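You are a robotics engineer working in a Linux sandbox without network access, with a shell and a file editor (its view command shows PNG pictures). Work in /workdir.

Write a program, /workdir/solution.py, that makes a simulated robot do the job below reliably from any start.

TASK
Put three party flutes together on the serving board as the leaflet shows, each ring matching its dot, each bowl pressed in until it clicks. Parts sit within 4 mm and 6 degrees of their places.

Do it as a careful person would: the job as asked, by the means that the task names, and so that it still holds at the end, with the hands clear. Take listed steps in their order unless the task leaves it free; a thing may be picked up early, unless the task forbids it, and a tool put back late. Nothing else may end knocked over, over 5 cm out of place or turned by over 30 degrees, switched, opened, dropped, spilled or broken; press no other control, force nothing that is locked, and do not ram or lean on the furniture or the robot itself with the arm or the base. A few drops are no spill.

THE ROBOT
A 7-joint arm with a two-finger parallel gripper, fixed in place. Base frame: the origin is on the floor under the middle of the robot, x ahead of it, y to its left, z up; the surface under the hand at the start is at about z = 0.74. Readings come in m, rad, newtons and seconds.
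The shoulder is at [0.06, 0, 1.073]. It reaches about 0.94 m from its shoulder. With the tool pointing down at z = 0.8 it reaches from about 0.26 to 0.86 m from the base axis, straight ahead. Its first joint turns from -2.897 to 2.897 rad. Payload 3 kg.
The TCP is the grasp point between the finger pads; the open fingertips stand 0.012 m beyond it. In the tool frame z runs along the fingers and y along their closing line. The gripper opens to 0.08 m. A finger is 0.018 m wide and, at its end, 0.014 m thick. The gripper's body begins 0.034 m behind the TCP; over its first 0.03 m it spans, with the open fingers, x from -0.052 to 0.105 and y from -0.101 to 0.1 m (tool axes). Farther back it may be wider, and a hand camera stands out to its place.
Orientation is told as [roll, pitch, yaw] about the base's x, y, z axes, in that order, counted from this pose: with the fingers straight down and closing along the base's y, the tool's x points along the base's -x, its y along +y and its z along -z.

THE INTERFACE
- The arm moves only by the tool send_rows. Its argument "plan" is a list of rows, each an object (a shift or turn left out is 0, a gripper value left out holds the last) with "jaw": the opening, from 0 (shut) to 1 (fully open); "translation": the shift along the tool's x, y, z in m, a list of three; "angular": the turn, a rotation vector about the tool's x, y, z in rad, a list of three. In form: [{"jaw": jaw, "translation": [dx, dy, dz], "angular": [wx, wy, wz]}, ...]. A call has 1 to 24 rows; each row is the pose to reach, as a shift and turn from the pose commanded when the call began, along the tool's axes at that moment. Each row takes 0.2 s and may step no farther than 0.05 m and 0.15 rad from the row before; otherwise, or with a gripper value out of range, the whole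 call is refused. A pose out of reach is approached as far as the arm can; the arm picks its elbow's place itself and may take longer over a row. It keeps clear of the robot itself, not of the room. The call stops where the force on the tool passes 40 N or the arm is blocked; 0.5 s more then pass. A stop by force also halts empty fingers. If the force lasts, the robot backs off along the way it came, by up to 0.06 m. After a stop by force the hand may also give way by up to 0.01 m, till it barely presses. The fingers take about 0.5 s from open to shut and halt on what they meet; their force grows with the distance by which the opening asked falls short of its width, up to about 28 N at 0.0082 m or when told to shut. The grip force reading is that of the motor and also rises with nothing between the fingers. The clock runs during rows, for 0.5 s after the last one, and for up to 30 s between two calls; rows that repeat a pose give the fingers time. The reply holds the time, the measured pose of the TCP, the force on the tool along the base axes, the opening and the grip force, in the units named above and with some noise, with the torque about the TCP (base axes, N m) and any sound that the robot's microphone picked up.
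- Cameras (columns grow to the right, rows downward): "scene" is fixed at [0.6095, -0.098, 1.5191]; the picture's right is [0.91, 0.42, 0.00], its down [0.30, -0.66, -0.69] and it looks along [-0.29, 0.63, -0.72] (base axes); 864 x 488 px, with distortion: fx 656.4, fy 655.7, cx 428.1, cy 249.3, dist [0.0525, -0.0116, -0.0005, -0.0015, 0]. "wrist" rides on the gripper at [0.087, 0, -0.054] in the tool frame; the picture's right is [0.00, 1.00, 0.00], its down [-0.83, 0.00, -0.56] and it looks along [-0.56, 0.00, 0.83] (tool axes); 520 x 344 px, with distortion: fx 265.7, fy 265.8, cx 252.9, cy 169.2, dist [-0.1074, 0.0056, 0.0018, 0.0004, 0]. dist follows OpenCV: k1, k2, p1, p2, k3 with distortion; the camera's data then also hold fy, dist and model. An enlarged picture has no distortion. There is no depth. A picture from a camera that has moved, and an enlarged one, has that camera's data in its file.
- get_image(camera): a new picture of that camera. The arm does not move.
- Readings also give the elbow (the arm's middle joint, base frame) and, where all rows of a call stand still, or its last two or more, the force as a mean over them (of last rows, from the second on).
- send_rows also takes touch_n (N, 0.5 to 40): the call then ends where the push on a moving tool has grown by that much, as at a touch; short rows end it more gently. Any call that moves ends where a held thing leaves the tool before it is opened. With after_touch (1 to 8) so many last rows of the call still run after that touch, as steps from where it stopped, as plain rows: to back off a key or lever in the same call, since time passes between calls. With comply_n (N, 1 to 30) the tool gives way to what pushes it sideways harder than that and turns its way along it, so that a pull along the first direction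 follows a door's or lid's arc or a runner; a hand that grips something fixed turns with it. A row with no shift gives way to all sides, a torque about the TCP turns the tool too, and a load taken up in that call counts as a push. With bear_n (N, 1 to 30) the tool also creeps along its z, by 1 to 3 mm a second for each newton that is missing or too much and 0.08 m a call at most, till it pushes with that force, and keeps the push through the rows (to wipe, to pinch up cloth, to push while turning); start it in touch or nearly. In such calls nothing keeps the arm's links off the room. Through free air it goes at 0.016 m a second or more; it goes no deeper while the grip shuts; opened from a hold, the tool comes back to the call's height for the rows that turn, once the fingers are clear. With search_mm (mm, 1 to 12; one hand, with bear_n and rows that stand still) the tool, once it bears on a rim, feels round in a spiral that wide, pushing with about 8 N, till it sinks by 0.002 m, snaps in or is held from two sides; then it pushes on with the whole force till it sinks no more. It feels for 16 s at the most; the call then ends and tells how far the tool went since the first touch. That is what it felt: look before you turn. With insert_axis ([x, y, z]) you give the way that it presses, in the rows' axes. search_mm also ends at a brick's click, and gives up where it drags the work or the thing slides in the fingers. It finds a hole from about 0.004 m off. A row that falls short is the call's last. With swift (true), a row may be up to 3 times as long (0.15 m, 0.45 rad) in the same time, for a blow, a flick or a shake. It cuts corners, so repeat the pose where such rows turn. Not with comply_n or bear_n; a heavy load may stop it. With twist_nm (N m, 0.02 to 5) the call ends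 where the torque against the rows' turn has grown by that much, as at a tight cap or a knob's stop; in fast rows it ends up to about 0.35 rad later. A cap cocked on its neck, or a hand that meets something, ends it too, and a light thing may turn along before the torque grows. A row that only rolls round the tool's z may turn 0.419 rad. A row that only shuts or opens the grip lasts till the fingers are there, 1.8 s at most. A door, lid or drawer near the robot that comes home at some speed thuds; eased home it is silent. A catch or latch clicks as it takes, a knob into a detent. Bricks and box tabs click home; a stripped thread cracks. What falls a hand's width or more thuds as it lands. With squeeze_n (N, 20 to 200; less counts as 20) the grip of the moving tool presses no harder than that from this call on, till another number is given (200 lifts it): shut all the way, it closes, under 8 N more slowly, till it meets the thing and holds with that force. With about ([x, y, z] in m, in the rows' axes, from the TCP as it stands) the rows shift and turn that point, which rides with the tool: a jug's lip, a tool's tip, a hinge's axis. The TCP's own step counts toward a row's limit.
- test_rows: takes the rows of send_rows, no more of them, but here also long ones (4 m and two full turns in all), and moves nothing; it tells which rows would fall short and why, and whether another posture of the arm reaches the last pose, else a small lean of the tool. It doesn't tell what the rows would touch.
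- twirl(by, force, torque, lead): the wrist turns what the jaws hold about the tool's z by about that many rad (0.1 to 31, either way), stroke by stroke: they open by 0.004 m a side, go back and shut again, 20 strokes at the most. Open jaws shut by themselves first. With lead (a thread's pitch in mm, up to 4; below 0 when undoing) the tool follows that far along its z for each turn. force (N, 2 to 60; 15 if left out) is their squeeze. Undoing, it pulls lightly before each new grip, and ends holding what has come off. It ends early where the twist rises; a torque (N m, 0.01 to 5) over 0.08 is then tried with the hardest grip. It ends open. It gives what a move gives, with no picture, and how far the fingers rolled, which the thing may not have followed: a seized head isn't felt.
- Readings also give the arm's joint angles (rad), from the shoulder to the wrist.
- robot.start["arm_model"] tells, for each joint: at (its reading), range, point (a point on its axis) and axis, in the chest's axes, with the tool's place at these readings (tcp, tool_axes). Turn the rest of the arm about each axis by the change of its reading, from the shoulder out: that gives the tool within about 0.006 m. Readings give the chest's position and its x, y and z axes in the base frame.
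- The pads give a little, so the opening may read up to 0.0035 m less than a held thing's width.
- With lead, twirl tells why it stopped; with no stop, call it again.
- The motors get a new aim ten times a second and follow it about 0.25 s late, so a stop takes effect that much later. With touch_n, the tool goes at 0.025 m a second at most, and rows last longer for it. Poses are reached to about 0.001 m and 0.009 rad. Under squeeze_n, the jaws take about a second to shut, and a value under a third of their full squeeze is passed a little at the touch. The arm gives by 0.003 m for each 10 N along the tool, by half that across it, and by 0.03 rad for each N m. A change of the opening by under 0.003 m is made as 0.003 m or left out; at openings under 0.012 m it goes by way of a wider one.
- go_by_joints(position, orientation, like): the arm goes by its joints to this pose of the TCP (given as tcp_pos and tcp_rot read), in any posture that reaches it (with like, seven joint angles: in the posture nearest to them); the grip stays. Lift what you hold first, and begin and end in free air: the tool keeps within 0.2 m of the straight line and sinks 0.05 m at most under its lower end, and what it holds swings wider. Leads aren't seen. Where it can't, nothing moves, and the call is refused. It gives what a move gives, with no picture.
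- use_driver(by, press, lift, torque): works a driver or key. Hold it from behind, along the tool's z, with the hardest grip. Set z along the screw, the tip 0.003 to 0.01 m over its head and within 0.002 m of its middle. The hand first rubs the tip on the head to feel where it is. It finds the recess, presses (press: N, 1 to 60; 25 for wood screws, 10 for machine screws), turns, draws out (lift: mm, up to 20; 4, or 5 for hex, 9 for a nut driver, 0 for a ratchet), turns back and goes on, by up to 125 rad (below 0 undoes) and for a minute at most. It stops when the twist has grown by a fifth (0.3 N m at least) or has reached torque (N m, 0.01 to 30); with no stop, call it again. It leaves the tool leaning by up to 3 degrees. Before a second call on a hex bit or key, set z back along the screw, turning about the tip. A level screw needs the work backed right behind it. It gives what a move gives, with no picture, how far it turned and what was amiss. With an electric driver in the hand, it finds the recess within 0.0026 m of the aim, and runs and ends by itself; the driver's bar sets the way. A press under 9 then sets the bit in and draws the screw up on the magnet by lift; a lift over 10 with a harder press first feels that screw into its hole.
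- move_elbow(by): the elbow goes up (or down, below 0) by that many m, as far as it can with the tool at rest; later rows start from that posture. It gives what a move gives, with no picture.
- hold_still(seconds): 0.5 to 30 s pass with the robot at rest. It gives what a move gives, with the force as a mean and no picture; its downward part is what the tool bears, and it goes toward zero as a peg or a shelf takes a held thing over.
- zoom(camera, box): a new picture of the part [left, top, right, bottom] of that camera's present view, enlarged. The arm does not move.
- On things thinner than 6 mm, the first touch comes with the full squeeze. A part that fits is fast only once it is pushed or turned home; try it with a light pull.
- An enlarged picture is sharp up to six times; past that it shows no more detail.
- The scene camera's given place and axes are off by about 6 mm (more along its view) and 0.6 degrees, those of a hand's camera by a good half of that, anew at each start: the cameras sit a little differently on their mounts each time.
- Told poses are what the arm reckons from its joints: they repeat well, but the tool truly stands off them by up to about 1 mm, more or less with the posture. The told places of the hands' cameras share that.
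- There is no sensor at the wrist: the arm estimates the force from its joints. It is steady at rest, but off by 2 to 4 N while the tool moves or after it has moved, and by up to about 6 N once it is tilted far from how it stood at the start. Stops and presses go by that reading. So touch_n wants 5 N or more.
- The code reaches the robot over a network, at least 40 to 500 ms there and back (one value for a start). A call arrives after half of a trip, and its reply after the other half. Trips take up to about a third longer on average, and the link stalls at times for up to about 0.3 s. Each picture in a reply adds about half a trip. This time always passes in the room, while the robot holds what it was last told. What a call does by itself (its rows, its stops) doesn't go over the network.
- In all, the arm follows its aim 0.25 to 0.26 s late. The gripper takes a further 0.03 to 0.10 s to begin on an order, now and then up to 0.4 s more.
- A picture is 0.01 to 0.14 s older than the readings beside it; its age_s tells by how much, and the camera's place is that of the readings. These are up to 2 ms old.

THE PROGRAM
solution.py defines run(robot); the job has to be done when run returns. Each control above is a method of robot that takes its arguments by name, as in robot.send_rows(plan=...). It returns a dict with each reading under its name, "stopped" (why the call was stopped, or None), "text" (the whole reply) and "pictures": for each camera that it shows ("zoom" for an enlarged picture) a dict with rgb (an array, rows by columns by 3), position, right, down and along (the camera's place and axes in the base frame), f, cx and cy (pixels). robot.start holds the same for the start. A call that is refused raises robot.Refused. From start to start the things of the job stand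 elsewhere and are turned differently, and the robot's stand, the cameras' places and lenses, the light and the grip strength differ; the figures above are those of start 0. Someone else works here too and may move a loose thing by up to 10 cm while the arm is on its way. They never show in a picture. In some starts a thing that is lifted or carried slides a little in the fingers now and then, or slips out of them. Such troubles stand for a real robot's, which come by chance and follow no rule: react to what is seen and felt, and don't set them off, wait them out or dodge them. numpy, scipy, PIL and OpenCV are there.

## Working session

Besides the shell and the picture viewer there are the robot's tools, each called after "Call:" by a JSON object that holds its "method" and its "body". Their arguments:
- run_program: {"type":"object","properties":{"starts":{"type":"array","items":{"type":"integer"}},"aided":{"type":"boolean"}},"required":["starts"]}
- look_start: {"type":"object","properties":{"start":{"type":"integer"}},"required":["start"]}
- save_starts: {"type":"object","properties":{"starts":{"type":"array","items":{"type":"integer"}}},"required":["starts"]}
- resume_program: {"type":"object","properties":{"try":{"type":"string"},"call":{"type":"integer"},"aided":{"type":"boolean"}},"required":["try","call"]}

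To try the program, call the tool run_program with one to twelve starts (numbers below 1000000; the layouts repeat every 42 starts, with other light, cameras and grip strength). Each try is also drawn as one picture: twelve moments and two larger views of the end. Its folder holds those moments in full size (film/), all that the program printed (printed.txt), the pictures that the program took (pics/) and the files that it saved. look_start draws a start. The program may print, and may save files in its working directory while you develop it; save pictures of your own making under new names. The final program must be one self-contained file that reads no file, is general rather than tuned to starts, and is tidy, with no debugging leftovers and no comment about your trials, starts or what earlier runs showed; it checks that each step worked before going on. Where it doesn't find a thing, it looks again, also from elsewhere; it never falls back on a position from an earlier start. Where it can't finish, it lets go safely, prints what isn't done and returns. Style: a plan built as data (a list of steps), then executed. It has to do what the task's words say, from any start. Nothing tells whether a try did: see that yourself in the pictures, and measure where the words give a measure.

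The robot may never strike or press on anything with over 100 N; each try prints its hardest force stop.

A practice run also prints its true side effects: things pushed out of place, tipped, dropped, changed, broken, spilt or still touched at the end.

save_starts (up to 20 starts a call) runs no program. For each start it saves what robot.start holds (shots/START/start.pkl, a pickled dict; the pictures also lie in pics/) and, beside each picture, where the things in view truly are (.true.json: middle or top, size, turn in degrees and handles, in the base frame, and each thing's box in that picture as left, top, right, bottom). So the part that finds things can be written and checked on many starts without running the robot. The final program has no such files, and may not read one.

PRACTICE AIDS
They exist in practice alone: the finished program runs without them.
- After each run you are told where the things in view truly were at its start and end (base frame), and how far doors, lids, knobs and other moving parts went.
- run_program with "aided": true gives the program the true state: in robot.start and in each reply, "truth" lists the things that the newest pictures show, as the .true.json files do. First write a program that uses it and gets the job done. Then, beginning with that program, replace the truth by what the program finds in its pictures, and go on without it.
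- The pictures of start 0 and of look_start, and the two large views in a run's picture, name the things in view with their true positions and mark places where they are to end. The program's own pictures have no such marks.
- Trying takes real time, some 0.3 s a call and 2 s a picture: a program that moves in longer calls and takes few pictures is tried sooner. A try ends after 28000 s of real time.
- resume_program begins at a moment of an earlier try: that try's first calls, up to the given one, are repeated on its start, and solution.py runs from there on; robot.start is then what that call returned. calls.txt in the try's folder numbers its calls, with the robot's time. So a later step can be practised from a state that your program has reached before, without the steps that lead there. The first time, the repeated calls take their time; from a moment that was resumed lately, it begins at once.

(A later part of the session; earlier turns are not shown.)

```bash
cd /workdir && cat src/a_head.py src/b_view.py src/c_arm.py
```

```text
"""Put three party flutes together on the serving board.

The leaflet's order is kept: the feet go into the board's recesses, each ring goes
over the foot beside the dot of its colour, and the bowls, which stand upside down,
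are taken from the side, turned over and pressed in until they click.

The plan is a list of steps (build_plan, at the end of this file). Each step tells whether
it is done, so that whatever is moved, slips or falls is simply taken up again.

Lengths are in metres, angles in radians and forces in newtons.
"""
import heapq
import itertools
import warnings
from collections import Counter
from contextlib import suppress
from dataclasses import dataclass, replace
from functools import cached_property, lru_cache, partial
from typing import Callable

import cv2
import numpy as np
from scipy import ndimage
from scipy.optimize import least_squares
from scipy.spatial.transform import Rotation

UP = np.array([0.0, 0.0, 1.0])
FINGERS_DOWN = np.diag([-1.0, 1.0, -1.0])
COLOURS = ("red", "teal", "purple")


class Setback(Exception):
    """A step did not go as planned and has to be taken up again."""


# ---------------------------------------------------------------- geometry

def unit(vector):
    return np.asarray(vector, float) / np.linalg.norm(vector)


def heading(angle):
    return np.array([np.cos(angle), np.sin(angle), 0.0])


def bearing(vector):
    return np.arctan2(vector[1], vector[0])


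def full_circle(count):
    return np.linspace(-np.pi, np.pi, count, endpoint=False)


def turn(vector):
    return cv2.Rodrigues(np.asarray(vector, float))[0]


def turn_vector(matrix):
    return Rotation.from_matrix(matrix).as_rotvec()


def angle_between(a, b):
    return np.arctan2(np.linalg.norm(np.cross(a, b)), a @ b)


def square_to(axis):
    return unit(np.cross(axis, np.eye(3)[np.abs(axis).argmin()]))


def least_turn(a, b):
    """The smallest rotation that takes direction a to direction b."""
    about = np.cross(a, b)
    about = unit(about) if np.linalg.norm(about) > 1e-9 else square_to(a)
    return turn(about * angle_between(a, b))


def to_segment(points, a, b):
    share = np.clip((points - a) @ (b - a) / ((b - a) @ (b - a)), 0, 1)
    return np.linalg.norm(points - a - np.outer(share, b - a), axis=1)


def hull_order(points):
    return cv2.convexHull(points.astype(np.float32), returnPoints=False)[:, 0]


def hull(points):
    return points[hull_order(points)]


def edge_normals(polygon):
    edges = np.roll(polygon, -1, axis=0) - polygon
    return edges[:, ::-1] * [1, -1] / np.linalg.norm(edges, axis=1, keepdims=True)


def outside(polygons, points):
    """Signed distance of plane points from a union of convex polygons."""
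    distances = []
    for polygon in polygons:
        normals = edge_normals(polygon)
        distances.append((points @ normals.T - (normals * polygon).sum(1)).max(1))
    return np.min(distances, axis=0)


def disc(radius):
    return cv2.getStructuringElement(cv2.MORPH_ELLIPSE, (2 * radius + 1,) * 2)


def paint(mask, polygon, value=1, grow=0):
    corners = np.round(np.clip(polygon, -2e4, 2e4)).astype(np.int32)
    cv2.fillConvexPoly(mask, corners, value)
    if grow:
        cv2.polylines(mask, [corners], True, value, int(2 * grow))


@dataclass(eq=False)
class Pose:
    """A frame: its origin, and its axes as columns."""
    place: np.ndarray
    axes: np.ndarray

    def out(self, points):
        return np.asarray(points) @ self.axes.T + self.place

    def into(self, points):
        return (np.asarray(points) - self.place) @ self.axes

    def inverse(self):
        return Pose(-self.place @ self.axes, self.axes.T)

    def shifted(self, by):
        return Pose(self.place + by, self.axes)

    def line_to(self, goal, stride=0.04, swing=0.12):
        """Evenly spaced poses that lead from here to the goal."""
        shift, spin = goal.place - self.place, turn_vector(goal.axes @ self.axes.T)
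        count = int(max(np.linalg.norm(shift) / stride, np.linalg.norm(spin) / swing)) + 1
        return [Pose(self.place + shift * share, turn(spin * share) @ self.axes)
                for share in np.arange(1, count + 1) / count]


# ---------------------------------------------------------------- the things of the job

class Shape:
    """A turned shape made of convex pieces, each a list of (height, radius) in mm."""

    def __init__(self, waist, *pieces, creases=()):
        self.waist = waist / 1000                  # height of the thickest place
        self.creases = np.array(creases) / 1000    # circles that show within the outline
        self.pieces = [np.array(piece) / 1000 for piece in pieces]
        self.length, self.radius = np.vstack(self.pieces).max(0)
        self.sections = [hull(np.vstack([piece, piece * [1, -1]])) for piece in self.pieces]


SHAPES = {
    "dot": Shape(0, [(0, 11), (0.1, 11)]),
    "foot": Shape(3, [(0, 27.4), (2.1, 28.7), (8.5, 7.8)], [(6, 7.8), (31.3, 7.8), (32, 7.1)], creases=[(32, 5.5)]),
    "ring": Shape(5.5, [(0, 13.8), (1.6, 15.5), (9.4, 15.5), (11, 13.8)], creases=[(11, 9.5)]),
    "bowl": Shape(45, [(0, 22.2), (12, 23.5), (30, 24), (50, 23.8), (60, 23.2), (70, 21.4), (80, 18.7),
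                       (90, 15.6), (106, 5.3)],
                  [(104, 5.3), (131.5, 5.3)],
                  [(130.6, 5.3), (136.4, 6.7), (140, 6.7)],
                  [(138, 3.7), (150.5, 3.7), (152, 2.3)],
                  creases=[(0, 22.2), (3, 22.5), (106, 5.3), (140, 6.7)]),
}
PARTS = {("foot", "gold"): 3, ("bowl", "pink"): 3, **{("ring", colour): 1 for colour in COLOURS}}
PIN_LENGTH = 0.012
RING_REST = 0.008                          # height of a ring's underside on its foot


@dataclass(eq=False)
class Thing:
    """A turned thing. A bowl's axis runs from its rim to its pin."""
    kind: str
    colour: str
    base: np.ndarray
    axis: np.ndarray

    @property
    def shape(self):
        return SHAPES[self.kind]

    @property
    def middle(self):
        return self.at(self.shape.waist)

    @property
    def sort(self):
        return self.kind, self.colour

    @property
    def standing(self):
        return self.axis[2] > 0.995

    def at(self, height):
        return self.base + height * self.axis

    def agrees_with(self, other):
        return (self.sort == other.sort and np.linalg.norm(self.middle - other.middle) < 0.004
                and angle_between(self.axis, other.axis) < 0.08)

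    def moved(self, by):
        return replace(self, base=by.out(self.base), axis=by.axes @ self.axis)

    def circles(self, sizes, count):
        """Points round the axis for each (height, radius)."""
        across, angles = square_to(self.axis), full_circle(count)
        circle = np.outer(np.cos(angles), across) + np.outer(np.sin(angles), np.cross(self.axis, across))
        return [self.at(height) + radius * circle for height, radius in sizes]

    def surface(self, count, girth=1.0):
        """Points round each convex piece."""
        return [np.vstack(self.circles(piece * [1, girth], count)) for piece in self.shape.pieces]

    def distance(self, points):
        offsets = points - self.base
        heights = offsets @ self.axis
        radii = np.sqrt(np.maximum((offsets ** 2).sum(1) - heights ** 2, 0))
        return outside(self.shape.sections, np.column_stack([heights, radii]))


@dataclass(eq=False)
class Board:
    """The serving board. Its frame lies in the middle of its top, x along its length."""
    frame: Pose
    colours: tuple

    SIZE = np.array([0.270, 0.104, 0.018])
    PITCH, DOT_Y, RECESS_Y, RECESS_DEPTH = 0.088, -0.037, 0.0105, 0.006

    def spot(self, colour, y, z=0.0):
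        return self.frame.out([(self.colours.index(colour) - 1) * self.PITCH, y, z])

    @cached_property
    def dots(self):
        return [Thing("dot", colour, self.spot(colour, self.DOT_Y), UP) for colour in self.colours]

    def seat(self, kind, colour):
        """The part as it is to end at the dot of this colour."""
        floor = self.spot(colour, self.RECESS_Y, -self.RECESS_DEPTH)
        if kind == "foot":
            return Thing(kind, "gold", floor, UP)
        if kind == "ring":
            return Thing(kind, colour, floor + RING_REST * UP, UP)
        rim = SHAPES["foot"].length + SHAPES["bowl"].length - PIN_LENGTH
        return Thing(kind, "pink", floor + rim * UP, -UP)

    def nudged(self, shift, angle):
        return replace(self, frame=Pose(self.frame.place + shift, turn(angle * UP) @ self.frame.axes))

    def corners(self):
        signs = np.array(list(itertools.product((-0.5, 0.5), (-0.5, 0.5), (-1, 0))))
        return self.frame.out(signs * self.SIZE)

    def distance(self, points):
        beyond = np.abs(self.frame.into(points) + UP * self.SIZE / 2) - self.SIZE / 2
        return np.linalg.norm(np.maximum(beyond, 0), axis=-1) + np.minimum(beyond.max(-1), 0)


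# ---------------------------------------------------------------- seeing

# Hue, its tolerance (degrees), and the least and the greatest saturation.
TINTS = {"gold": (42, 11, 0.30, 1.1), "red": (1, 14, 0.42, 1.1), "teal": (183, 16, 0.28, 1.1),
         "purple": (269, 16, 0.25, 1.1), "pink": (2, 19, 0.11, 0.58)}
TINTED_GIRTH = 0.96                        # a bowl's clear wall mirrors at its very edge

# How far a fit may shift a thing along x, y and z and turn it about them.
STANDING = (0.03, 0.03, 0, 0, 0, 0)
LYING = (0.03, 0.03, 0, 0, 0, 0.5)
ANYHOW = (0.02, 0.02, 0.02, 0.4, 0.4, 0.4)
NEARBY = (0.004, 0.004, 0.0003, 0, 0, 0.03)
SEATED = (0.002, 0.002, 0.002, 0.04, 0.04, 0)
# The same in the fingers, which close along y; z is the part's axis.
SLID = {"foot": (0.0003, 0.0007, 0.006, 0.003, 0.005, 0), "ring": (0.0006, 0.0007, 0.006, 0.003, 0.005, 0),
        "bowl": (0.002, 0.0007, 0.006, 0.003, 0.005, 0)}
SWUNG = (0.004, 0.0007, 0.007, 0.003, 0.15, 0)


class View:
    """A picture without lens distortion or colour cast, and the camera that took it."""

    def __init__(self, picture, mount):
        rgb = np.asarray(picture["rgb"], np.float32) / 255
        self.told = Pose(np.array(picture["position"]),
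                         np.column_stack([picture[key] for key in ("right", "down", "along")]))
        self.remount(mount)
        self.focal, self.centre = picture["f"], np.array([picture["cx"], picture["cy"]])
        self.hidden = np.zeros(rgb.shape[:2], np.uint8)
        pixels = rgb[::3, ::3].reshape(-1, 3)
        pixels = pixels[(pixels.max(1) < 0.95) & (pixels.min(1) > np.maximum(0.12, 0.7 * pixels.max(1)))]
        if len(pixels) > 500:
            rgb = rgb / np.median(pixels / pixels.mean(1, keepdims=True), axis=0)
        if picture.get("dist") is not None:
            rgb = self.straighten(rgb, picture)
        self.rgb = cv2.GaussianBlur(rgb, (0, 0), 0.7)
        self.hue, self.saturation, self.value = cv2.split(cv2.cvtColor(self.rgb, cv2.COLOR_RGB2HSV))
        self.masks = {}

    def straighten(self, rgb, picture, border=32):
        """The picture as an ideal lens would show it, with a border for what that brings in."""
        (cx, cy), (rows, columns) = self.centre, rgb.shape[:2]
        lens = np.array([[self.focal, 0, cx], [0, picture.get("fy", self.focal), cy], [0, 0, 1]])
        ideal = np.array([[self.focal, 0, cx + border], [0, self.focal, cy + border], [0, 0, 1]])
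        x, y = cv2.initUndistortRectifyMap(lens, np.array(picture["dist"], float), None, ideal,
                                           (columns + 2 * border, rows + 2 * border), cv2.CV_32FC1)
        self.centre = self.centre + border
        self.hidden = ((x < 1) | (x > columns - 2) | (y < 1) | (y > rows - 2)).astype(np.uint8)
        return cv2.remap(rgb, x, y, cv2.INTER_LINEAR, borderMode=cv2.BORDER_REPLICATE)

    def remount(self, mount):
        """Correct the camera's told pose by a shift and a turn in its own axes."""
        self.camera = Pose(self.told.out(mount[:3]), self.told.axes @ turn(mount[3:]))

    def depth(self, points):
        return self.camera.into(points)[..., 2]

    def scale(self, point):
        """Pixels per metre at a point."""
        return self.focal / max(self.depth(point), 0.02)

    def project(self, points):
        local = self.camera.into(points)
        return self.centre + self.focal * local[..., :2] / np.maximum(local[..., 2:], 0.005)

    def rays(self, pixels):
        return (np.asarray(pixels) - self.centre) / self.focal @ self.camera.axes[:, :2].T + self.camera.axes[:, 2]

    def on_level(self, pixels, height):
        """Where the rays through pixels meet a level plane."""
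        rays = self.rays(pixels)
        return self.camera.place + rays * (height - self.camera.place[2]) / np.minimum(rays[..., 2:], -1e-3)

    def sample(self, image, pixels, beyond=0):
        return ndimage.map_coordinates(image, [pixels[..., 1], pixels[..., 0]], np.float32, 1, cval=beyond)

    def shows(self, pixels):
        return self.sample(self.hidden, pixels, beyond=1) < 0.5

    def hide(self, boxes, balls):
        """Mark the pixels that the robot covers."""
        for corners in boxes:
            if self.depth(corners).min() > 0.02:
                paint(self.hidden, hull(self.project(corners)), grow=3)
        for *centre, radius in balls:
            if self.depth(centre) > 3 * radius:
                pixel = np.round(self.project(centre)).astype(int).tolist()
                cv2.circle(self.hidden, pixel, int((radius + 0.015) * self.scale(centre)), 1, -1)

    def mask(self, colour, lax=False):
        """The pixels of a colour; if lax, also where it is washed out, and with a bowl's gilt rim."""
        if (colour, lax) not in self.masks:
            hue, tolerance, least, most = TINTS[colour]
            mask = ((np.abs((self.hue - hue + 180) % 360 - 180) < tolerance) & (self.value > 0.08)
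                    & (self.saturation > (min(least, 0.25) if lax else least)) & (self.saturation < most))
            if lax and colour == "pink":
                mask |= (self.hue < 53) & (self.saturation > 0.3)
            self.masks[colour, lax] = mask.astype(np.uint8)
        return self.masks[colour, lax]

    def plain(self, grey):
        """Pixels that look like bare table of the given brightness."""
        shade = np.log(cv2.GaussianBlur(self.value, (0, 0), 1.0) / grey + 1e-3)
        even = cv2.morphologyEx(shade, cv2.MORPH_GRADIENT, disc(1)) < 0.14
        return ((self.saturation < 0.11) & (shade > -0.75) & (shade < 0.36) & even).astype(np.uint8)

    def loops(self, thing, tinted=True):
        """For each convex piece of a thing, the points on it that make its outline, or that of its colour."""
        girth = TINTED_GIRTH if tinted and thing.kind == "bowl" else 1.0
        return [points[hull_order(self.project(points))] for points in thing.surface(48, girth)]

    def outlines(self, thing):
        return [self.project(loop) for loop in self.loops(thing)]

    def cover(self, things, grow=0.0):
        """The pixels that these things take up."""
        mask = np.zeros_like(self.hidden)
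        for thing in things:
< truncated lines 377-444 >
...) <= span)
        merit = fitting * np.sqrt(contrast) * (np.abs(ending) / (1 + (steps / span) ** 2)) ** 0.3
        rows = np.flatnonzero(fitting.any(1))
        best = merit[rows].argmax(1)
        before, peak, after = (contrast[rows, best + k] for k in (-1, 0, 1))
        fine = np.clip(0.5 * (after - before) / np.maximum(2 * peak - before - after, 1e-6), -1.5, 1.5)
        return pixels[rows] + (steps[best] + 0.5 * fine)[:, None] * normals[rows], max(shown.sum(), 0.3 * len(shown))

    def misfit(self, thing, edges):
        """Distances of edge pixels from the thing's outline, in units of what a good fit leaves."""
        leeway = 0.0007 if thing.kind == "bowl" else 0.0003
        return outside(self.outlines(thing), edges) / max(0.5, leeway * self.scale(thing.middle))

    def support(self, thing):
        """The share of the thing's expected outline that the picture bears out."""
        edges, expected = self.edges(thing, 0.003)
        return np.sum(np.abs(self.misfit(thing, edges)) < 3) / expected

    def spill(self, thing, others):
        """The share of the thing's outline beyond which a like colour goes on, other things apart."""
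        pixels, normals = self.rim(thing)
        pixels = pixels + (3 + 0.003 * self.scale(thing.middle)) * normals
        hue, tolerance, least, _ = TINTS[thing.colour]
        like = (np.abs((self.hue - hue + 180) % 360 - 180) < tolerance + 10) & (self.saturation > 0.8 * least)
        return self.sample(like & ~self.hidden & ~self.cover(others, 0.003), pixels).mean()

    def blobs(self, mask, least):
        """The middles and half widths of the thick places in a mask, thickest first."""
        thickness = cv2.distanceTransform(mask, cv2.DIST_L2, 5)
        for _ in range(25):
            _, half_width, _, pixel = cv2.minMaxLoc(thickness)
            if half_width < least:
                return
            yield np.array(pixel, float), half_width
            cv2.circle(thickness, pixel, int(1.8 * half_width) + 1, 0, -1)


def soften(misfit):
    """Residuals that give stray edge pixels little say."""
    return np.sign(misfit) * np.sqrt(np.log1p(misfit ** 2))


def adjust(views, build, count, reaches):
    """The values, each of spread 1, for which the things build(values) lie on their pictured outlines."""
    values = np.zeros(count)
    for reach in reaches:
        found = [(view, index, view.edges(thing, reach)[0])
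                 for index, thing in enumerate(build(values)) for view in views]

        def residuals(trial):
            things, slack = build(trial), reach / reaches[-1]
            return np.concatenate([trial / slack] + [soften(view.misfit(things[index], edges) / slack)
                                                     for view, index, edges in found if len(edges)])

        def slopes(trial):
            here = residuals(trial)
            return np.column_stack([(residuals(trial + step) - here) / 1e-3 for step in 1e-3 * np.eye(count)])

        values = least_squares(residuals, values, slopes, method="lm", max_nfev=10, ftol=1e-3).x
    return values


def fit(views, thing, freedom, axes=np.eye(3), reaches=(0.012, 0.005, 0.002)):
    """The thing, moved within the given freedom (along the given axes) onto its pictured outline."""
    freedom = np.array(freedom, float)
    free = np.flatnonzero(freedom)

    def build(values):
        change = np.zeros(6)
        change[free] = values * freedom[free]
        spin = turn(axes @ change[3:])
        return [thing.moved(Pose(thing.middle + axes @ change[:3] - spin @ thing.middle, spin))]

    return build(adjust(views, build, len(free), reaches))[0]


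def match(view, thing, freedom, frame=None, crowd=1500):
    """The thing, moved in a frame so that all its contours lie on the picture's edges, and how well they do.

    This is finer than a fit to the thing's colour. A crowd of trial moves is bred from its best members
    while the picture is made ever sharper.
    """
    def moves(trials):
        spins = Rotation.from_rotvec((trials * freedom)[:, 3:] @ frame.axes.T).as_matrix()
        return frame.out((trials * freedom)[:, :3]) - spins @ frame.place, spins

    frame, dice = frame or Pose(thing.middle, np.eye(3)), np.random.default_rng(0)
    best, core = Pose(np.zeros(3), np.eye(3)), np.vstack(thing.surface(8, 0.75))
    trials = dice.normal(size=(2 * crowd, 6)) * dice.uniform(0, 1.5, (2 * crowd, 1))
    for blur in np.geomspace(3.5, 0.3, 14):
        moved = thing.moved(best)
        points, normals = view.trace(view.loops(moved, tinted=False), 400, moved.circles(thing.shape.creases, 48))
        shown = view.shows(view.project(points))
        if shown.sum() < 40:
            return thing, 0.0
        shifts, spins = moves(trials)
        contours, cores = (part @ spins.transpose(0, 2, 1) + shifts[:, None]
                           for part in (best.into(points[shown]), core))
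        scores = view.agreement(contours, normals[shown], blur) * np.clip(2.5 * view.tint(cores, thing.colour), 0.1, 1)
        order = np.argsort(-scores / np.prod(1 + trials ** 2, axis=1) ** 0.04)[:40]
        best = Pose(shifts[order[0]], spins[order[0]])
        a, b, c = trials[dice.choice(order, (3, crowd))]
        trials = np.vstack([trials[order], a + 0.6 * (b - c) + 0.02 * blur * dice.normal(size=(crowd, 6))])
    return thing.moved(best), scores[order[0]]


def fit_board(views, board, shift=0.01, angle=0.1):
    def build(values):
        return board.nudged(np.r_[shift * values[:2], 0], angle * values[2])

    return build(adjust(views, lambda values: build(values).dots, 3, (0.008, 0.002)))


def find_board(view, top):
    """The board in a view: three evenly spaced dots in a row with dark recesses beside them."""
    spots = []
    for colour in COLOURS:
        seen = [(view.on_level(pixel, top), size) for pixel, size in view.blobs(view.mask(colour), 1.5)]
        spots.append([spot for spot, size in seen if 0.3 < size / view.scale(spot) / SHAPES["dot"].radius < 1.5])
    for trio in itertools.product(*spots):
        for order in itertools.permutations(range(3)):
            first, middle, last = (trio[index] for index in order)
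            if (abs(np.linalg.norm(last - first) - 2 * Board.PITCH) > 0.014
                    or np.linalg.norm((first + last) / 2 - middle) > 0.008):
                continue
            axes = turn(bearing(last - first) * UP)
            board = Board(Pose(middle - Board.DOT_Y * axes[:, 1], axes), tuple(COLOURS[index] for index in order))
            row = board.frame.out([[k * Board.PITCH / 2, Board.RECESS_Y, 0] for k in range(-2, 3)])
            whiteness = view.sample(view.rgb.min(2), view.project(row))
            if whiteness[1::2].mean() > 1.3 * whiteness[::2].mean():
                return fit_board([view], board)
    return None


# ---------------------------------------------------------------- the arm's model

OPEN = 0.08
LENS = np.array([0.087, 0.0, -0.054])      # the wrist camera in the tool frame
LENS_SLANT = 0.598                         # between the camera's view and the tool's z
POST = np.array([[-0.175, 0.16, 0.7], [-0.175, 0.16, 1.7]])     # on the robot's own stand

# The hand as boxes in the tool frame: the ranges of x, y and z.
HAND = [((-0.025, 0.025), (-0.102, 0.102), (-0.060, -0.034)),
        ((-0.032, 0.032), (-0.104, 0.104), (-0.140, -0.060)),
        ((-0.052, -0.028), (-0.018, 0.018), (-0.082, -0.041)),
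        ((0.030, 0.072), (-0.006, 0.006), (-0.100, -0.068)),
        ((0.070, 0.105), (-0.015, 0.015), (-0.077, -0.040))]
WRIST = np.array([[0, 0, z, 0.048] for z in np.linspace(-0.25, -0.125, 6)])


def hand_boxes(opening):
    """The hand with its fingers at this opening."""
    boxes = list(HAND)
    for side in (-1, 1):
        for half_width, inner, outer, z in ((0.009, 0, 0.015, (-0.007, 0.012)),
                                            (0.0105, 0.008, 0.027, (-0.034, -0.007))):
            y = (side * (opening / 2 + inner), side * (opening / 2 + outer))
            boxes.append(((-half_width, half_width), y, z))
    return boxes


@lru_cache(maxsize=32)
def hand_skin(opening):
    """Points about a centimetre apart all over the hand, in the tool frame."""
    skin = []
    for box in hand_boxes(opening):
        lines = [np.linspace(a, b, int(abs(b - a) / 0.013) + 2) for a, b in box]
        lattice = np.stack(np.meshgrid(*lines, indexing="ij"), axis=-1)
        on_skin = np.ones(lattice.shape[:3], bool)
        on_skin[1:-1, 1:-1, 1:-1] = False
        skin.append(lattice[on_skin])
    return np.vstack(skin)


def hand_balls(pose, opening, held=None):
    """The hand and what it holds as rows of (x, y, z, radius)."""
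    points = np.vstack([hand_skin(round(opening, 3))] + (held.surface(10) if held else []))
    balls = np.vstack([np.pad(points, ((0, 0), (0, 1))), WRIST])
    return np.column_stack([pose.out(balls[:, :3]), balls[:, 3]])


def turns(axis, angles):
    return Rotation.from_rotvec(np.outer(angles, axis)).as_matrix()


def angle_about(axis, a, b):
    return np.arctan2(np.cross(a, b) @ axis, (a * b).sum(-1) - (a @ axis) * (b @ axis))


def two_turns(first, second, a, b, branch):
    """Angles x and y with turn(x * first) @ turn(y * second) @ a = b, and where they exist."""
    cosine, normal = first @ second, np.cross(first, second)
    u = (b @ first - cosine * (a @ second)) / (1 - cosine ** 2)
    v = (a @ second - cosine * (b @ first)) / (1 - cosine ** 2)
    rest = ((a * a).sum(-1) - u ** 2 - v ** 2 - 2 * u * v * cosine) / (normal @ normal)
    between = np.outer(u, first) + np.outer(v, second) + np.outer(branch * np.sqrt(rest.clip(0)), normal)
    return angle_about(first, between, b), angle_about(second, a, between), rest > 0


class Arm:
    """The arm's kinematics and bulk."""

    def __init__(self, start):
        model = start["arm_model"]
        chest = Pose(np.array(start["chest position"]), np.array(start["chest axes"]).T)
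        self.zero = np.array(model["at"])
        self.low, self.high = np.array(model["range"]).T
        self.low[3] = max(self.low[3], 0.5)        # the elbow is not to be stretched,
        self.low[5] = max(self.low[5], -0.15)      # nor the wrist bent backwards,
        self.high[5] = min(self.high[5], 2.4)      # nor the hand folded onto the forearm
        self.points = chest.out(model["point"])
        self.axes = np.array([unit(chest.axes @ axis) for axis in model["axis"]])
        self.rest = Pose(chest.out(model["tcp"]), turn(turn_vector(chest.axes @ np.array(model["tool_axes"]).T)))
        shoulder, _, upper, elbow, wrist = self.points[:5]
        hinge, along, side = self.axes[3:6]
        self.links = [(2, np.linspace(shoulder, upper, 5)[2:], 0.07),
                      (3, np.linspace(elbow - 0.055 * hinge, elbow + 0.055 * hinge, 2), 0.07),
                      (4, np.linspace(wrist - 0.3 * along, wrist, 7), 0.06),
                      (4, np.linspace(wrist - 0.18 * along, wrist, 5) + 0.075 * side, 0.058)]

    def frames(self, joints):
        """How each link has moved from where the model was told."""
        frames, frame = [], Pose(np.zeros(3), np.eye(3))
        for point, axis, angle in zip(self.points, self.axes, joints - self.zero):
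            spin = turn(axis * angle)
            frame = Pose(frame.out(point - spin @ point), frame.axes @ spin)
            frames.append(frame)
        return frames

    def tool(self, joints):
        last = self.frames(joints)[-1]
        return Pose(last.out(self.rest.place), last.axes @ self.rest.axes)

    def balls(self, joints):
        frames = self.frames(joints)
        return np.vstack([np.column_stack([frames[link].out(centres), np.full(len(centres), radius)])
                          for link, centres, radius in self.links])

    def leeway(self, joints):
        return np.minimum(joints - self.low, self.high - joints)

    def own_gap(self, joints, hand):
        """How far the hand and the forearm keep from the rest of the robot."""
        links, shoulder = self.balls(joints), self.points[0]
        upper = self.frames(joints)[2].out(self.points[2])
        tests = [(np.vstack([hand, links[-9:]]), shoulder - 0.3 * UP, shoulder, 0.13),
                 (hand, shoulder, upper, 0.09),
                 (np.vstack([hand, links]), *POST, 0.04)]
        return min((to_segment(balls[:, :3], a, b) - balls[:, 3]).min() - radius for balls, a, b, radius in tests)

    def postures(self, pose):
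        """The joint angles that reach a pose, solved for a sweep of the last joint."""
        sweep = np.linspace(self.low[6], self.high[6], 100) - self.zero[6]
        d7, wrist_branch, shoulder_branch = (grid.ravel() for grid in np.meshgrid(sweep, (-1, 1), (-1, 1)))
        axes, (shoulder, _, _, elbow, wrist, _, flange) = self.axes, self.points
        whole = pose.axes @ self.rest.axes.T
        six = whole @ turns(axes[6], -d7)
        back = shoulder - pose.place - whole @ (flange - self.rest.place) - six @ (wrist - flange)
        fore, upper = wrist - elbow, shoulder - elbow
        cosine = (fore @ fore + upper @ upper - (back ** 2).sum(1)) / (2 * np.sqrt((fore @ fore) * (upper @ upper)))
        d4 = angle_about(axes[3], fore, upper) - np.arccos(cosine.clip(-1, 1))
        d5, d6, solved = two_turns(axes[4], axes[5], np.einsum("nji,nj->ni", six, back),
                                   turns(axes[3], -d4) @ upper - fore, wrist_branch)
        three = six @ turns(axes[5], -d6) @ turns(axes[4], -d5) @ turns(axes[3], -d4)
        d1, d2, _ = two_turns(axes[0], axes[1], axes[2], three @ axes[2], shoulder_branch)
        d3 = angle_about(axes[2], axes[3], turns(axes[1], -d2) @ turns(axes[0], -d1) @ three @ axes[3])
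        middle = (self.low + self.high) / 2
        joints = self.zero + np.column_stack([d1, d2, d3, d4, d5, d6, d7])
        joints = (joints - middle + np.pi) % (2 * np.pi) - np.pi + middle
        return joints[solved & (np.abs(cosine) < 1) & (self.leeway(joints).min(1) > 0.08)]

    def follow(self, joints, poses):
        """The postures along these poses when the joints move as little as they can, as far as they get."""
        path = []
        for pose in poses:
            for _ in range(8):
                frames = self.frames(joints)
                place = frames[-1].out(self.rest.place)
                miss = np.r_[pose.place - place, turn_vector(pose.axes @ (frames[-1].axes @ self.rest.axes).T)]
                if np.abs(miss).max() < 3e-4:
                    break
                axes = np.array([frame.axes @ axis for frame, axis in zip(frames, self.axes)])
                levers = place - np.array([frame.out(point) for frame, point in zip(frames, self.points)])
                rates = np.hstack([np.cross(axes, levers), axes])
                joints = joints + rates @ np.linalg.solve(rates.T @ rates + 1e-5 * np.eye(6), miss)
            if np.abs(miss).max() >= 3e-4 or self.leeway(joints).min() < 0.03:
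                break
            path.append(joints)
        return path
```

```bash
cd /workdir && cat src/d_room.py
```

```text
# ---------------------------------------------------------------- what is known of the table

CELL = 0.01
GRID = np.stack(np.meshgrid(*[np.arange(-1.3, 1.3, CELL)] * 2, [0.0]), axis=-1)[:, :, 0]
CLUTTER_HEIGHT = 0.29                      # taken for all that is not seen to be bare table
REACH = 0.97
FARTHEST_MOVE = 0.13                       # of a thing that someone else puts elsewhere


class Room:
    """The board, the parts, and where the table is free."""

    def __init__(self, scene):
        self.table = 0.74
        self.scene_camera = scene.camera.place
        self.centre = scene.on_level(scene.centre, self.table)
        self.board = None
        self.loose = []
        self.seated = set()
        self.mistaken = []                 # sightings that a closer look did not bear out
        self.in_scene = set()              # things that the scene camera has shown
        self.bare = np.zeros(GRID.shape[:2], bool)
        self.to_clutter = self.to_brink = np.full(GRID.shape[:2], -1.0)

    @property
    def seats(self):
        return [self.board.seat(*step) for step in sorted(self.seated)]

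    def parts(self, sort):
        return [thing for thing in self.loose if thing.sort == sort]

    def missing(self, held):
        known = [thing.sort for thing in self.loose + self.seats + [held] if thing]
        return [sort for sort, count in PARTS.items() if known.count(sort) < count]

    def remember(self, thing):
        self.loose = [other for other in self.loose if other.sort != thing.sort
                      or np.linalg.norm(other.middle - thing.middle) > 1.6 * thing.shape.radius] + [thing]

    def enter(self, thing):
        """Note a part that was searched for: it may be in its place after all."""
        steps = {(thing.kind, colour) for colour in COLOURS if thing.agrees_with(self.board.seat(thing.kind, colour))}
        self.seated |= steps
        if not steps:
            self.remember(thing)

    def forget(self, thing):
        self.loose = [other for other in self.loose if other is not thing]

    def at_rest(self, thing):
        """The thing as it would come to rest on the bare table from this pose."""
        lying = thing.kind == "bowl" and thing.axis[2] < 0.9
        axis = heading(bearing(thing.axis)) if lying else UP
        middle = np.r_[thing.middle[:2], self.table + (thing.shape.radius if lying else thing.shape.waist)]
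        return replace(thing, base=middle - thing.shape.waist * axis, axis=axis)

    def bears(self, thing, doubt=0.008):
        """Whether a thing could be where it seems: neither sunk into the table or the board, nor up in the air."""
        points = np.vstack(thing.surface(16))
        return -doubt < min(points[:, 2].min() - self.table, self.board.distance(points).min()) < 0.04

    def plain(self, view):
        """The pixels of a view that show bare table."""
        cells = GRID + self.table * UP
        likely = self.bare if self.bare.any() else np.abs(np.linalg.norm(GRID, axis=-1) - 0.62) < 0.15
        pixels = view.project(cells[likely & (np.linalg.norm(cells - self.centre, axis=-1) < 0.5)])
        pixels = pixels[view.shows(pixels)]
        greys = view.sample(view.value, pixels) if len(pixels) > 50 else view.value
        return view.plain(np.percentile(greys, 45))

    def chart(self, view):
        """Add to the map the bare table that a view shows joined to what is known of it."""
        cells = GRID + self.table * UP
        for thing in self.loose:
            top = thing.at(thing.shape.length) + 1e-6
            nearness = to_segment(GRID.reshape(-1, 3)[:, :2], thing.base[:2], top[:2]).reshape(self.bare.shape)
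            self.bare |= nearness < thing.shape.radius + 0.018
        if self.board:
            self.bare |= self.board.distance(cells) < 0.03
        count, patches = cv2.connectedComponents(self.plain(view) & ~view.hidden, connectivity=4)
        steep = view.camera.place[2] - self.table > 0.42 * np.linalg.norm(cells - view.camera.place, axis=-1)
        pixels = view.project(cells)
        labels = ndimage.map_coordinates(patches, [pixels[..., 1], pixels[..., 0]], order=0) * steep
        joined = np.bincount(labels[self.bare], minlength=count) > 12
        self.bare |= joined[labels] & (labels > 0)

    def measure_room(self):
        """Work out how far each cell is from unknown things, and from those or the table's edge."""
        table = ndimage.binary_opening(self.bare, iterations=2)
        radii = np.linalg.norm(GRID, axis=-1)
        sectors = np.degrees(np.arctan2(GRID[..., 1], GRID[..., 0]) + np.pi).astype(int) // 2
        edge = np.full(sectors.max() + 1, 0.6)
        np.minimum.at(edge, sectors[table], radii[table])
        clutter = ndimage.binary_opening(~self.bare & (radii > edge[sectors]), np.ones((3, 3)), border_value=1)
        distance = ndimage.distance_transform_edt
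        self.to_clutter = CELL * (distance(~clutter) - distance(clutter))
        self.to_brink = CELL * distance(~clutter & (radii > edge[sectors]))

    @staticmethod
    def read(chart, points):
        cells = (points - GRID[0, 0]) / CELL
        return ndimage.map_coordinates(chart, [cells[..., 1], cells[..., 0]], order=1, mode="nearest")

    def sideroom(self):
        """A function that tells roughly how much level room balls have when they are shifted in many ways."""
        relief = np.where(self.to_clutter < 0, self.table + CLUTTER_HEIGHT, 0).astype(np.float32)
        solids = [np.vstack(thing.surface(12)) for thing in self.loose + self.seats]
        for points in sorted(solids + ([self.board.corners()] if self.board else []), key=lambda p: p[:, 2].max()):
            paint(relief, hull((points - GRID[0, 0])[:, :2] / CELL), round(points[:, 2].max(), 3))
        tops = np.unique(relief[relief > 0])
        tiers = np.array([CELL * ndimage.distance_transform_edt(relief < top) for top in tops] + [relief * 0 + 1])

        def room(balls, shifts):
            cells = np.rint((balls[:, :2] + shifts[..., None, :2] - GRID[0, 0, :2]) / CELL).astype(int)
            cells = cells.clip(0, len(GRID) - 1)
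            tier = np.searchsorted(tops, balls[:, 2] - balls[:, 3] - 0.015)
            return tiers[tier, cells[..., 1], cells[..., 0]] - balls[:, 3]

        return room

    def gaps(self, balls):
        """How much room these balls leave, beyond the least that is needed: to clutter, then to each known thing."""
        points, radii = balls[:, :3], balls[:, 3]
        heights = points[:, 2] - self.table
        gaps = [(np.maximum(self.read(self.to_clutter, points), heights - CLUTTER_HEIGHT) - radii).min(),
                (heights - radii).min() - 0.001,
                (np.linalg.norm(points - self.scene_camera, axis=1) - radii).min() - 0.05]
        if self.board:
            gaps.append((self.board.distance(points) - radii).min() - 0.002)
        for thing in self.loose + self.seats:
            rough = to_segment(points, thing.base, thing.at(thing.shape.length)) - radii - thing.shape.radius
            near = rough < 0.04
            gaps.append((thing.distance(points[near]) - radii[near]).min() - 0.004 if near.any() else rough.min())
        return np.array(gaps)

    def free_spots(self, near):
        """Roomy places on the table, the best first."""
        cells = GRID[::3, ::3].reshape(-1, 3) + self.table * UP
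        room = np.minimum(self.read(self.to_brink, cells), self.board.distance(cells))
        for thing in self.loose:
            room = np.minimum(room, thing.distance(cells))
        cost = (np.linalg.norm((cells - near)[:, :2], axis=1) - 6 * np.minimum(room, 0.15)
                + 2 * np.abs(np.linalg.norm(cells[:, :2], axis=1) - 0.6))
        return [cells[index] for index in np.argsort(cost)[:12:3] if room[index] > 0.05]

    def gone(self, view, things, fixed):
        """Those of the things whose places a view shows empty. The fixed camera may never have shown some."""
        absent = []
        for thing in things:
            presence = view.presence(thing)
            if presence is None:
                continue
            if fixed and presence > 0.65:
                self.in_scene.add(thing)
            if presence < 0.4 and (thing in self.in_scene or not fixed):
                absent.append(thing)
        return absent

    def suspects(self, view, sort, known):
        """Pixels where a part of this sort may lie on the table or the board, besides the known things."""
        shape = SHAPES[sort[0]]
        ground = self.plain(view)
        if self.board:
            paint(ground, hull(view.project(self.board.corners())), grow=2)
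        alike = [thing for thing in known if thing.colour == sort[1] or {thing.colour, sort[1]} == {"red", "pink"}]
        mask = view.mask(sort[1]) & ~view.hidden & ~view.cover(alike, 0.002)
        mask = ndimage.binary_fill_holes(cv2.morphologyEx(mask, cv2.MORPH_CLOSE, disc(1))).astype(np.uint8)
        around = np.array([heading(angle)[:2] for angle in full_circle(24)])
        for pixel, half_width in view.blobs(mask, 2):
            place = view.on_level(pixel, self.table + shape.waist)
            radius = shape.radius * view.scale(place)
            if (0.35 < half_width / radius < 2.2 and np.linalg.norm(place[:2]) < REACH
                    and view.sample(ground, pixel + (1.8 * radius + 3) * around).mean() > 0.25):
                yield pixel

    def detect(self, view, sort, known):
        """The parts of a sort that stand upright on the table in a view."""
        found = []
        for pixel in self.suspects(view, sort, known):
            if any(outside(view.outlines(thing), pixel[None])[0] < 0 for thing in found):
                continue
            waist = SHAPES[sort[0]].waist
            thing = fit([view], Thing(*sort, view.on_level(pixel, self.table + waist) - waist * UP, UP), STANDING)
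            on_board = self.board and self.board.distance(thing.base) < 0.6 * thing.shape.radius
            ruled_out = any(other.sort == sort and np.linalg.norm(other.base - thing.base) < 0.012
                            for other in found + self.mistaken)
            if (not on_board and not ruled_out and view.support(thing) > 0.62 and view.presence(thing)
                    and view.spill(thing, known + self.loose) < (0.3 if thing.kind == "bowl" else 0.12)):
                found.append(thing)
        return found

    def observe(self, view, held=None, fixed=False):
        """Bring the list of loose parts up to date with a view; tell whether any of them has moved."""
        gone = self.gone(view, self.loose, fixed)
        self.loose = [thing for thing in self.loose if thing not in gone]
        known = self.seats + [thing for thing in self.loose if not thing.standing] + ([held] if held else [])
        changed = bool(gone)
        for sort in self.missing(held) if fixed else PARTS:
            for thing in self.detect(view, sort, known + (self.board.dots if self.board else [])):
                apart = min((np.linalg.norm(other.base - thing.base) for other in self.parts(sort)), default=np.inf)
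                new = apart > 0.012 and (apart < FARTHEST_MOVE or sort in self.missing(held))
                if new or apart <= 0.012 and not fixed:
                    self.remember(thing)
                changed |= new
        return changed
```

```bash
cd /workdir && cat src/e_plan.py src/f_hand.py
```

```text
# ---------------------------------------------------------------- planning moves

LOW_LEVELS, HIGH_LEVELS = (0.03, 0.065, 0.12), (0.21, 0.26, 0.33)      # heights of passage over the table
SWERVES = np.stack(np.meshgrid(*[0.02 * np.arange(-12, 13)] * 2, [0.0]), axis=-1)[:, :, 0]


@dataclass
class Option:
    """One way to do something: the pose to arrive at, then those to visit in straight lines."""
    cost: float
    poses: list
    part: Thing = None
    grip: Thing = None


@dataclass
class Route:
    """Up, across and down. The crossing is a list of poses or, where the posture changes, of joint angles."""
    option: Option
    rise: list
    crossing: list
    by_joints: bool
    descent: list


def sight(point, yaw, elevation, distance):
    """The pose from which the wrist camera looks at a point."""
    axes = turn(yaw * UP) @ FINGERS_DOWN @ turn([0, elevation + LENS_SLANT - np.pi / 2, 0])
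    along = axes @ [-np.sin(LENS_SLANT), 0, np.cos(LENS_SLANT)]
    return Pose(point - distance * along - axes @ LENS, axes)


def holding(grip, thing, axes):
    """The pose, turned least from the given axes, in which a thing held as grip stands where thing does."""
    axes = least_turn(axes @ grip.axis, thing.axis) @ axes
    return Pose(thing.base - axes @ grip.base, axes)


def all_round(grip, thing, count):
    axes = least_turn(grip.axis, thing.axis)
    return [holding(grip, thing, turn(spin * thing.axis) @ axes) for spin in full_circle(count)]


def through(poses):
    return [pose for a, b in zip(poses, poses[1:]) for pose in a.line_to(b, 0.03)]


def blend(start, end, step):
    """Evenly spaced postures that lead from one to another."""
    return list(np.linspace(start, end, int(np.abs((end - start) / step).max()) + 2)[1:])


def crowding(gaps):
    return np.exp(-gaps / 0.008).sum() if gaps.min() > 0 else np.inf


class Planner:
    """Chooses among options from one posture of the arm, and finds the way there."""

    def __init__(self, arm, room, joints, opening, held):
        self.arm, self.room, self.joints, self.opening, self.held = arm, room, joints, opening, held
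        self.sideroom = room.sideroom()

    def gaps(self, path, held=None):
        """The least room that is left along a path: to each thing around, and to the robot itself."""
        rows = []
        for joints in path:
            hand = hand_balls(self.arm.tool(joints), self.opening, held)
            links = self.arm.balls(joints) + [0, 0, 0, 0.008]
            rows.append(np.r_[self.room.gaps(np.vstack([hand, links])), self.arm.own_gap(joints, hand)])
        return np.min(rows, axis=0)

    def strain(self, joints):
        """How awkward postures are, and how far from the present one."""
        return (3 * np.exp(-self.arm.leeway(joints) / 0.15).sum(-1) + 0.2 * joints[..., 2] ** 2
                + np.minimum(joints[..., 1] + 0.3, 0) ** 2 + 0.08 * np.linalg.norm(joints - self.joints, axis=-1))

    def cost_of(self, joints, poses):
        """What it costs to go from a posture straight through poses; infinite if that fails."""
        steps = through([self.arm.tool(joints)] + poses)
        path = self.arm.follow(joints, steps)
        return crowding(self.gaps(path)) + self.strain(np.array(path)).max() if len(path) == len(steps) else np.inf

    def ranked(self, options):
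        """Options with a posture for each, the cheapest first; each is worked out only as far as needed."""
        ticket = itertools.count()
        queue = [(option.cost, next(ticket), "hand", option, None) for option in options]
        heapq.heapify(queue)
        while queue:
            cost, _, stage, option, joints = heapq.heappop(queue)
            if cost == np.inf:
                return
            if stage == "hand":
                gaps = np.min([self.room.gaps(hand_balls(pose, self.opening)) for pose in option.poses], axis=0)
                heapq.heappush(queue, (cost + crowding(gaps), next(ticket), "posture", option, None))
            elif stage == "posture":
                postures, taken = self.arm.postures(option.poses[0]), []
                for joints in postures[np.argsort(self.strain(postures))]:
                    if len(taken) < 5 and all(np.abs(joints - other).max() > 0.35 for other in taken):
                        taken.append(joints)
                        heapq.heappush(queue, (cost + self.strain(joints), next(ticket), "arm", option, joints))
            elif stage == "arm":
                total = option.cost + self.cost_of(joints, option.poses)
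                heapq.heappush(queue, (total, next(ticket), "ready", option, joints))
            else:
                yield cost, option, joints

    def lowest(self, pose):
        balls = hand_balls(pose, self.opening, self.held)
        return (balls[:, 2] - balls[:, 3]).min() - self.room.table

    def climb(self, joints, level):
        """The postures on the way straight up till nothing of the hand is below a level."""
        pose = self.arm.tool(joints)
        rise = level - self.lowest(pose)
        return [joints] + (self.arm.follow(joints, pose.line_to(pose.shifted(rise * UP), 0.03)) if rise > 0 else [])

    def tolls(self, joints, lift):
        """For each swerve of a posture, how bad it is to be there: near things, out of reach or off the table."""
        pose, forearm = self.arm.tool(joints).shifted(lift), self.arm.balls(joints)[-9:] + np.r_[lift, 0]
        balls = np.vstack([hand_balls(pose, self.opening, self.held)[::-5], forearm])
        gaps = self.sideroom(balls, SWERVES).min(-1)
        stretch = np.linalg.norm(forearm[3, :3] + SWERVES - self.arm.points[0], axis=-1)
        brink = self.room.read(self.room.to_brink, pose.place + SWERVES) if self.held else np.inf
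        return (40 * np.exp(-gaps.clip(0) / 0.01) + 200 * (np.abs(stretch - 0.51) - 0.17).clip(0)
                + 3 * np.exp(-brink / 0.05) + np.linalg.norm(SWERVES, axis=-1))

    def passage(self, start, end):
        """Poses on an even slope from one posture to another that swerve round things, and postures near them."""
        sweep = [start] * 9 + blend(start, end, np.repeat([0.035, 0.07], [4, 3])) + [end] * 8
        poses = [self.arm.tool(joints) for joints in sweep]
        lows = np.array([self.lowest(pose) for pose in poses])
        lifts = np.outer(np.linspace(lows[0], lows[-1], len(lows)) - lows, UP)
        stepping = 0.15 * np.hypot(*np.mgrid[-1:2, -1:2])
        totals = [np.where(SWERVES.any(-1), 1e9, 0)]
        for joints, lift in zip(sweep[1:-1], lifts[1:-1]):
            cheapest = ndimage.grey_erosion(totals[-1], structure=-stepping, mode="nearest")
            totals.append(cheapest + self.tolls(joints, lift))
        swerves = [np.zeros(3)]
        for total in totals[::-1]:
            steps = np.linalg.norm(SWERVES - swerves[-1], axis=-1) / 0.02
            swerves.append(SWERVES.reshape(-1, 3)[np.where(steps < 1.5, total + 0.15 * steps, np.inf).argmin()])
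        swerves = ndimage.uniform_filter1d(np.array(swerves[::-1]), 3, axis=0)
        poses = [pose.shifted(shift) for pose, shift in zip(poses, (lifts + swerves)[:-1])] + poses[-1:]
        kept = [len(poses) - 1]
        for index in range(len(poses) - 2, -1, -1):
            if len(poses[index].line_to(poses[kept[0]], 0.012 if self.held else 0.025, 0.08)) > 1:
                kept.insert(0, index)
        return [poses[index] for index in kept], [sweep[index] for index in kept]

    def route(self, option, goal, level, dearest):
        """The way to an option at a level: in rows if they end in a fair posture, else by joints to the goal."""
        arm = self.arm
        rise, top = self.climb(self.joints, level), self.climb(goal, level)[-1]
        poses, postures = self.passage(rise[-1], top)
        descent = poses[-1].line_to(option.poses[0], 0.03)
        at_ends = self.gaps([rise[-1], top], self.held)
        for by_joints, margin in ((False, 0.012), (True, 0.02)):
            if by_joints:
                stops = [arm.follow(joints, [pose]) for joints, pose in zip(postures, poses)][::-4][::-1]
                if not all(stops):
                    continue
                crossing = [joints for joints, in stops]
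                path = [joints for a, b in zip(rise[-1:] + crossing, crossing) for joints in blend(a, b, 0.06)]
            else:
                crossing, path = poses, arm.follow(rise[-1], poses)
                if len(path) < len(poses):
                    continue
            down = arm.follow(path[-1], descent)
            if (np.all(self.gaps(path, self.held) > np.clip(at_ends - 0.004, 0.002, margin))
                    and len(down) == len(descent) and self.gaps(down, self.held).min() > 0
                    and option.cost + self.cost_of(down[-1], option.poses) < dearest):
                return Route(option, [arm.tool(joints) for joints in rise[1:]], crossing, by_joints, descent)
        return None

    def best(self, options, shunned):
        """The route to the best option. A load is carried low; the empty hand passes over everything."""
        tried = list(shunned)
        for cost, option, goal in self.ranked(options):
            if len(tried) > len(shunned) + 15:
                break
            if all(np.abs(goal - other).max() > 0.3 for other in tried):
                tried.append(goal)
                for level in LOW_LEVELS + HIGH_LEVELS if self.held else HIGH_LEVELS:
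                    route = self.route(option, goal, level, cost + 0.6)
                    if route:
                        return route
        return None


# ---------------------------------------------------------------- working the robot

TOUCH, KNOCK, HARDEST_PRESS = 7, 14, 32


class Hand:
    """Moves the robot and keeps track of its pose, of what it holds and of what it hears."""

    def __init__(self, robot):
        self.robot, self.arm = robot, Arm(robot.start)
        self.mounts = {"wrist": np.zeros(6), "scene": np.zeros(6)}
        self.held = None                   # the held part in the tool frame
        self.sounds, self.stops = [], 0
        self.take(robot.start)
        self.aim = self.pose

    def take(self, reply):
        """Note the readings of a reply."""
        self.pose = Pose(np.array(reply["tcp_pos"]),
                         Rotation.from_euler("xyz", reply["tcp_rot"]).as_matrix() @ FINGERS_DOWN)
        self.joints, self.force = np.array(reply["joint angles"]), np.array(reply["ft_force"])
        self.opening = reply["grip_width"]
        if reply.get("heard"):
            self.sounds.append(str(reply["heard"]))

    @property
    def load(self):
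        """The held part in the base frame."""
        return self.held and self.held.moved(self.pose)

    def hold(self, part):
        """Note where a part is in the fingers, which keep it midway between them."""
        held = part.moved(self.pose.inverse())
        self.held = replace(held, base=held.base * [1, 0, 1], axis=unit(held.axis * [1, 0, 1]))

    def view_of(self, picture, camera):
        """A view in which the robot itself is masked out."""
        view = View(picture, self.mounts[camera])
        boxes = [self.pose.out(list(itertools.product(*box))) for box in hand_boxes(self.opening)]
        wrist = np.column_stack([self.pose.out(WRIST[:, :3]), WRIST[:, 3]])
        column = [np.r_[self.arm.points[0] - drop * UP, 0.11] for drop in (0, 0.1, 0.2, 0.3)]
        view.hide(boxes, np.vstack([wrist, self.arm.balls(self.joints), column]))
        return view

    def look(self, camera="wrist"):
        return self.view_of(self.robot.get_image(camera=camera)["pictures"][camera], camera)

    def send(self, poses, opening=None, **settings):
        """Go through poses; tell whether the last one was reached without a stop."""
        poses = [pose for a, b in zip([self.aim] + poses, poses) for pose in a.line_to(b, 0.048, 0.145)]
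        jaw = {} if opening is None else {"jaw": float(np.clip(opening / OPEN, 0, 1))}
        for first in range(0, len(poses), 24):
            batch = poses[first:first + 24]
            rows = [{"translation": self.aim.into(pose.place).tolist(),
                     "angular": turn_vector(self.aim.axes.T @ pose.axes).tolist(), **jaw} for pose in batch]
            if not self.arrive(self.robot.send_rows(plan=rows, **settings), batch[-1]):
                return False
        return True

    def arrive(self, reply, goal):
        """Tell whether a move reached its goal, after making sure that its load is still there."""
        self.take(reply)
        reached = not reply["stopped"] and "out of reach" not in reply["text"]
        self.aim = goal if reached else self.pose
        if self.held and (self.opening < 0.004 or "left the tool" in str(reply["stopped"])):
            kind, self.held = self.held.kind, None
            raise Setback(f"the {kind} left the fingers")
        return reached

    def go(self, poses, opening=None, **settings):
        if not self.send(poses, opening, **settings):
            self.stops += 1
            self.wait()
            raise Setback("the arm was stopped on its way")

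    def creep(self, poses):
        """Go slowly, and come back a little from anything that is met."""
        start = self.aim
        if not self.send(poses, touch_n=KNOCK):
            self.send(self.aim.line_to(start, 0.01)[:1])
            raise Setback("the hand met something on its way")

    def wait(self):
        self.send([self.aim] * 2)

    def swing(self, path):
        """Go by joints through postures that lie close together; tell whether each was reached."""
        for joints in path:
            goal = self.arm.tool(joints)
            with warnings.catch_warnings():
                warnings.simplefilter("ignore")        # a level tool's roll and yaw are one and the same
                angles = Rotation.from_matrix(goal.axes @ FINGERS_DOWN).as_euler("xyz")
            try:
                reached = self.arrive(self.robot.go_by_joints(
                    position=goal.place.tolist(), orientation=angles.tolist(), like=joints.tolist()), goal)
            except self.robot.Refused:
                reached = self.send([goal])
            if not reached or np.abs(self.arm.balls(self.joints) - self.arm.balls(joints)).max() > 0.06:
                self.wait()
                return False
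        return True

    def shift(self, by, stride=0.03, **settings):
        return self.send(self.aim.line_to(self.aim.shifted(by), stride), **settings)

    def settle(self, goal, lead=np.zeros(3), within=0.0004):
        """Go to a nearby pose and work off what is left, judged at a point given in the tool frame."""
        for attempt in range(4):
            spin = goal.axes @ self.pose.axes.T if attempt == 0 else np.eye(3)
            now, wanted = self.pose.out(lead), goal.out(lead)
            if attempt and np.linalg.norm(wanted - now) < within:
                return
            self.creep(self.aim.line_to(Pose(wanted + spin @ (self.aim.place - now), spin @ self.aim.axes), 0.02))

    def grip(self, opening):
        self.send([self.aim], opening)

    def release(self, by=0.016):
        self.held = None
        self.grip(self.opening + by)
```

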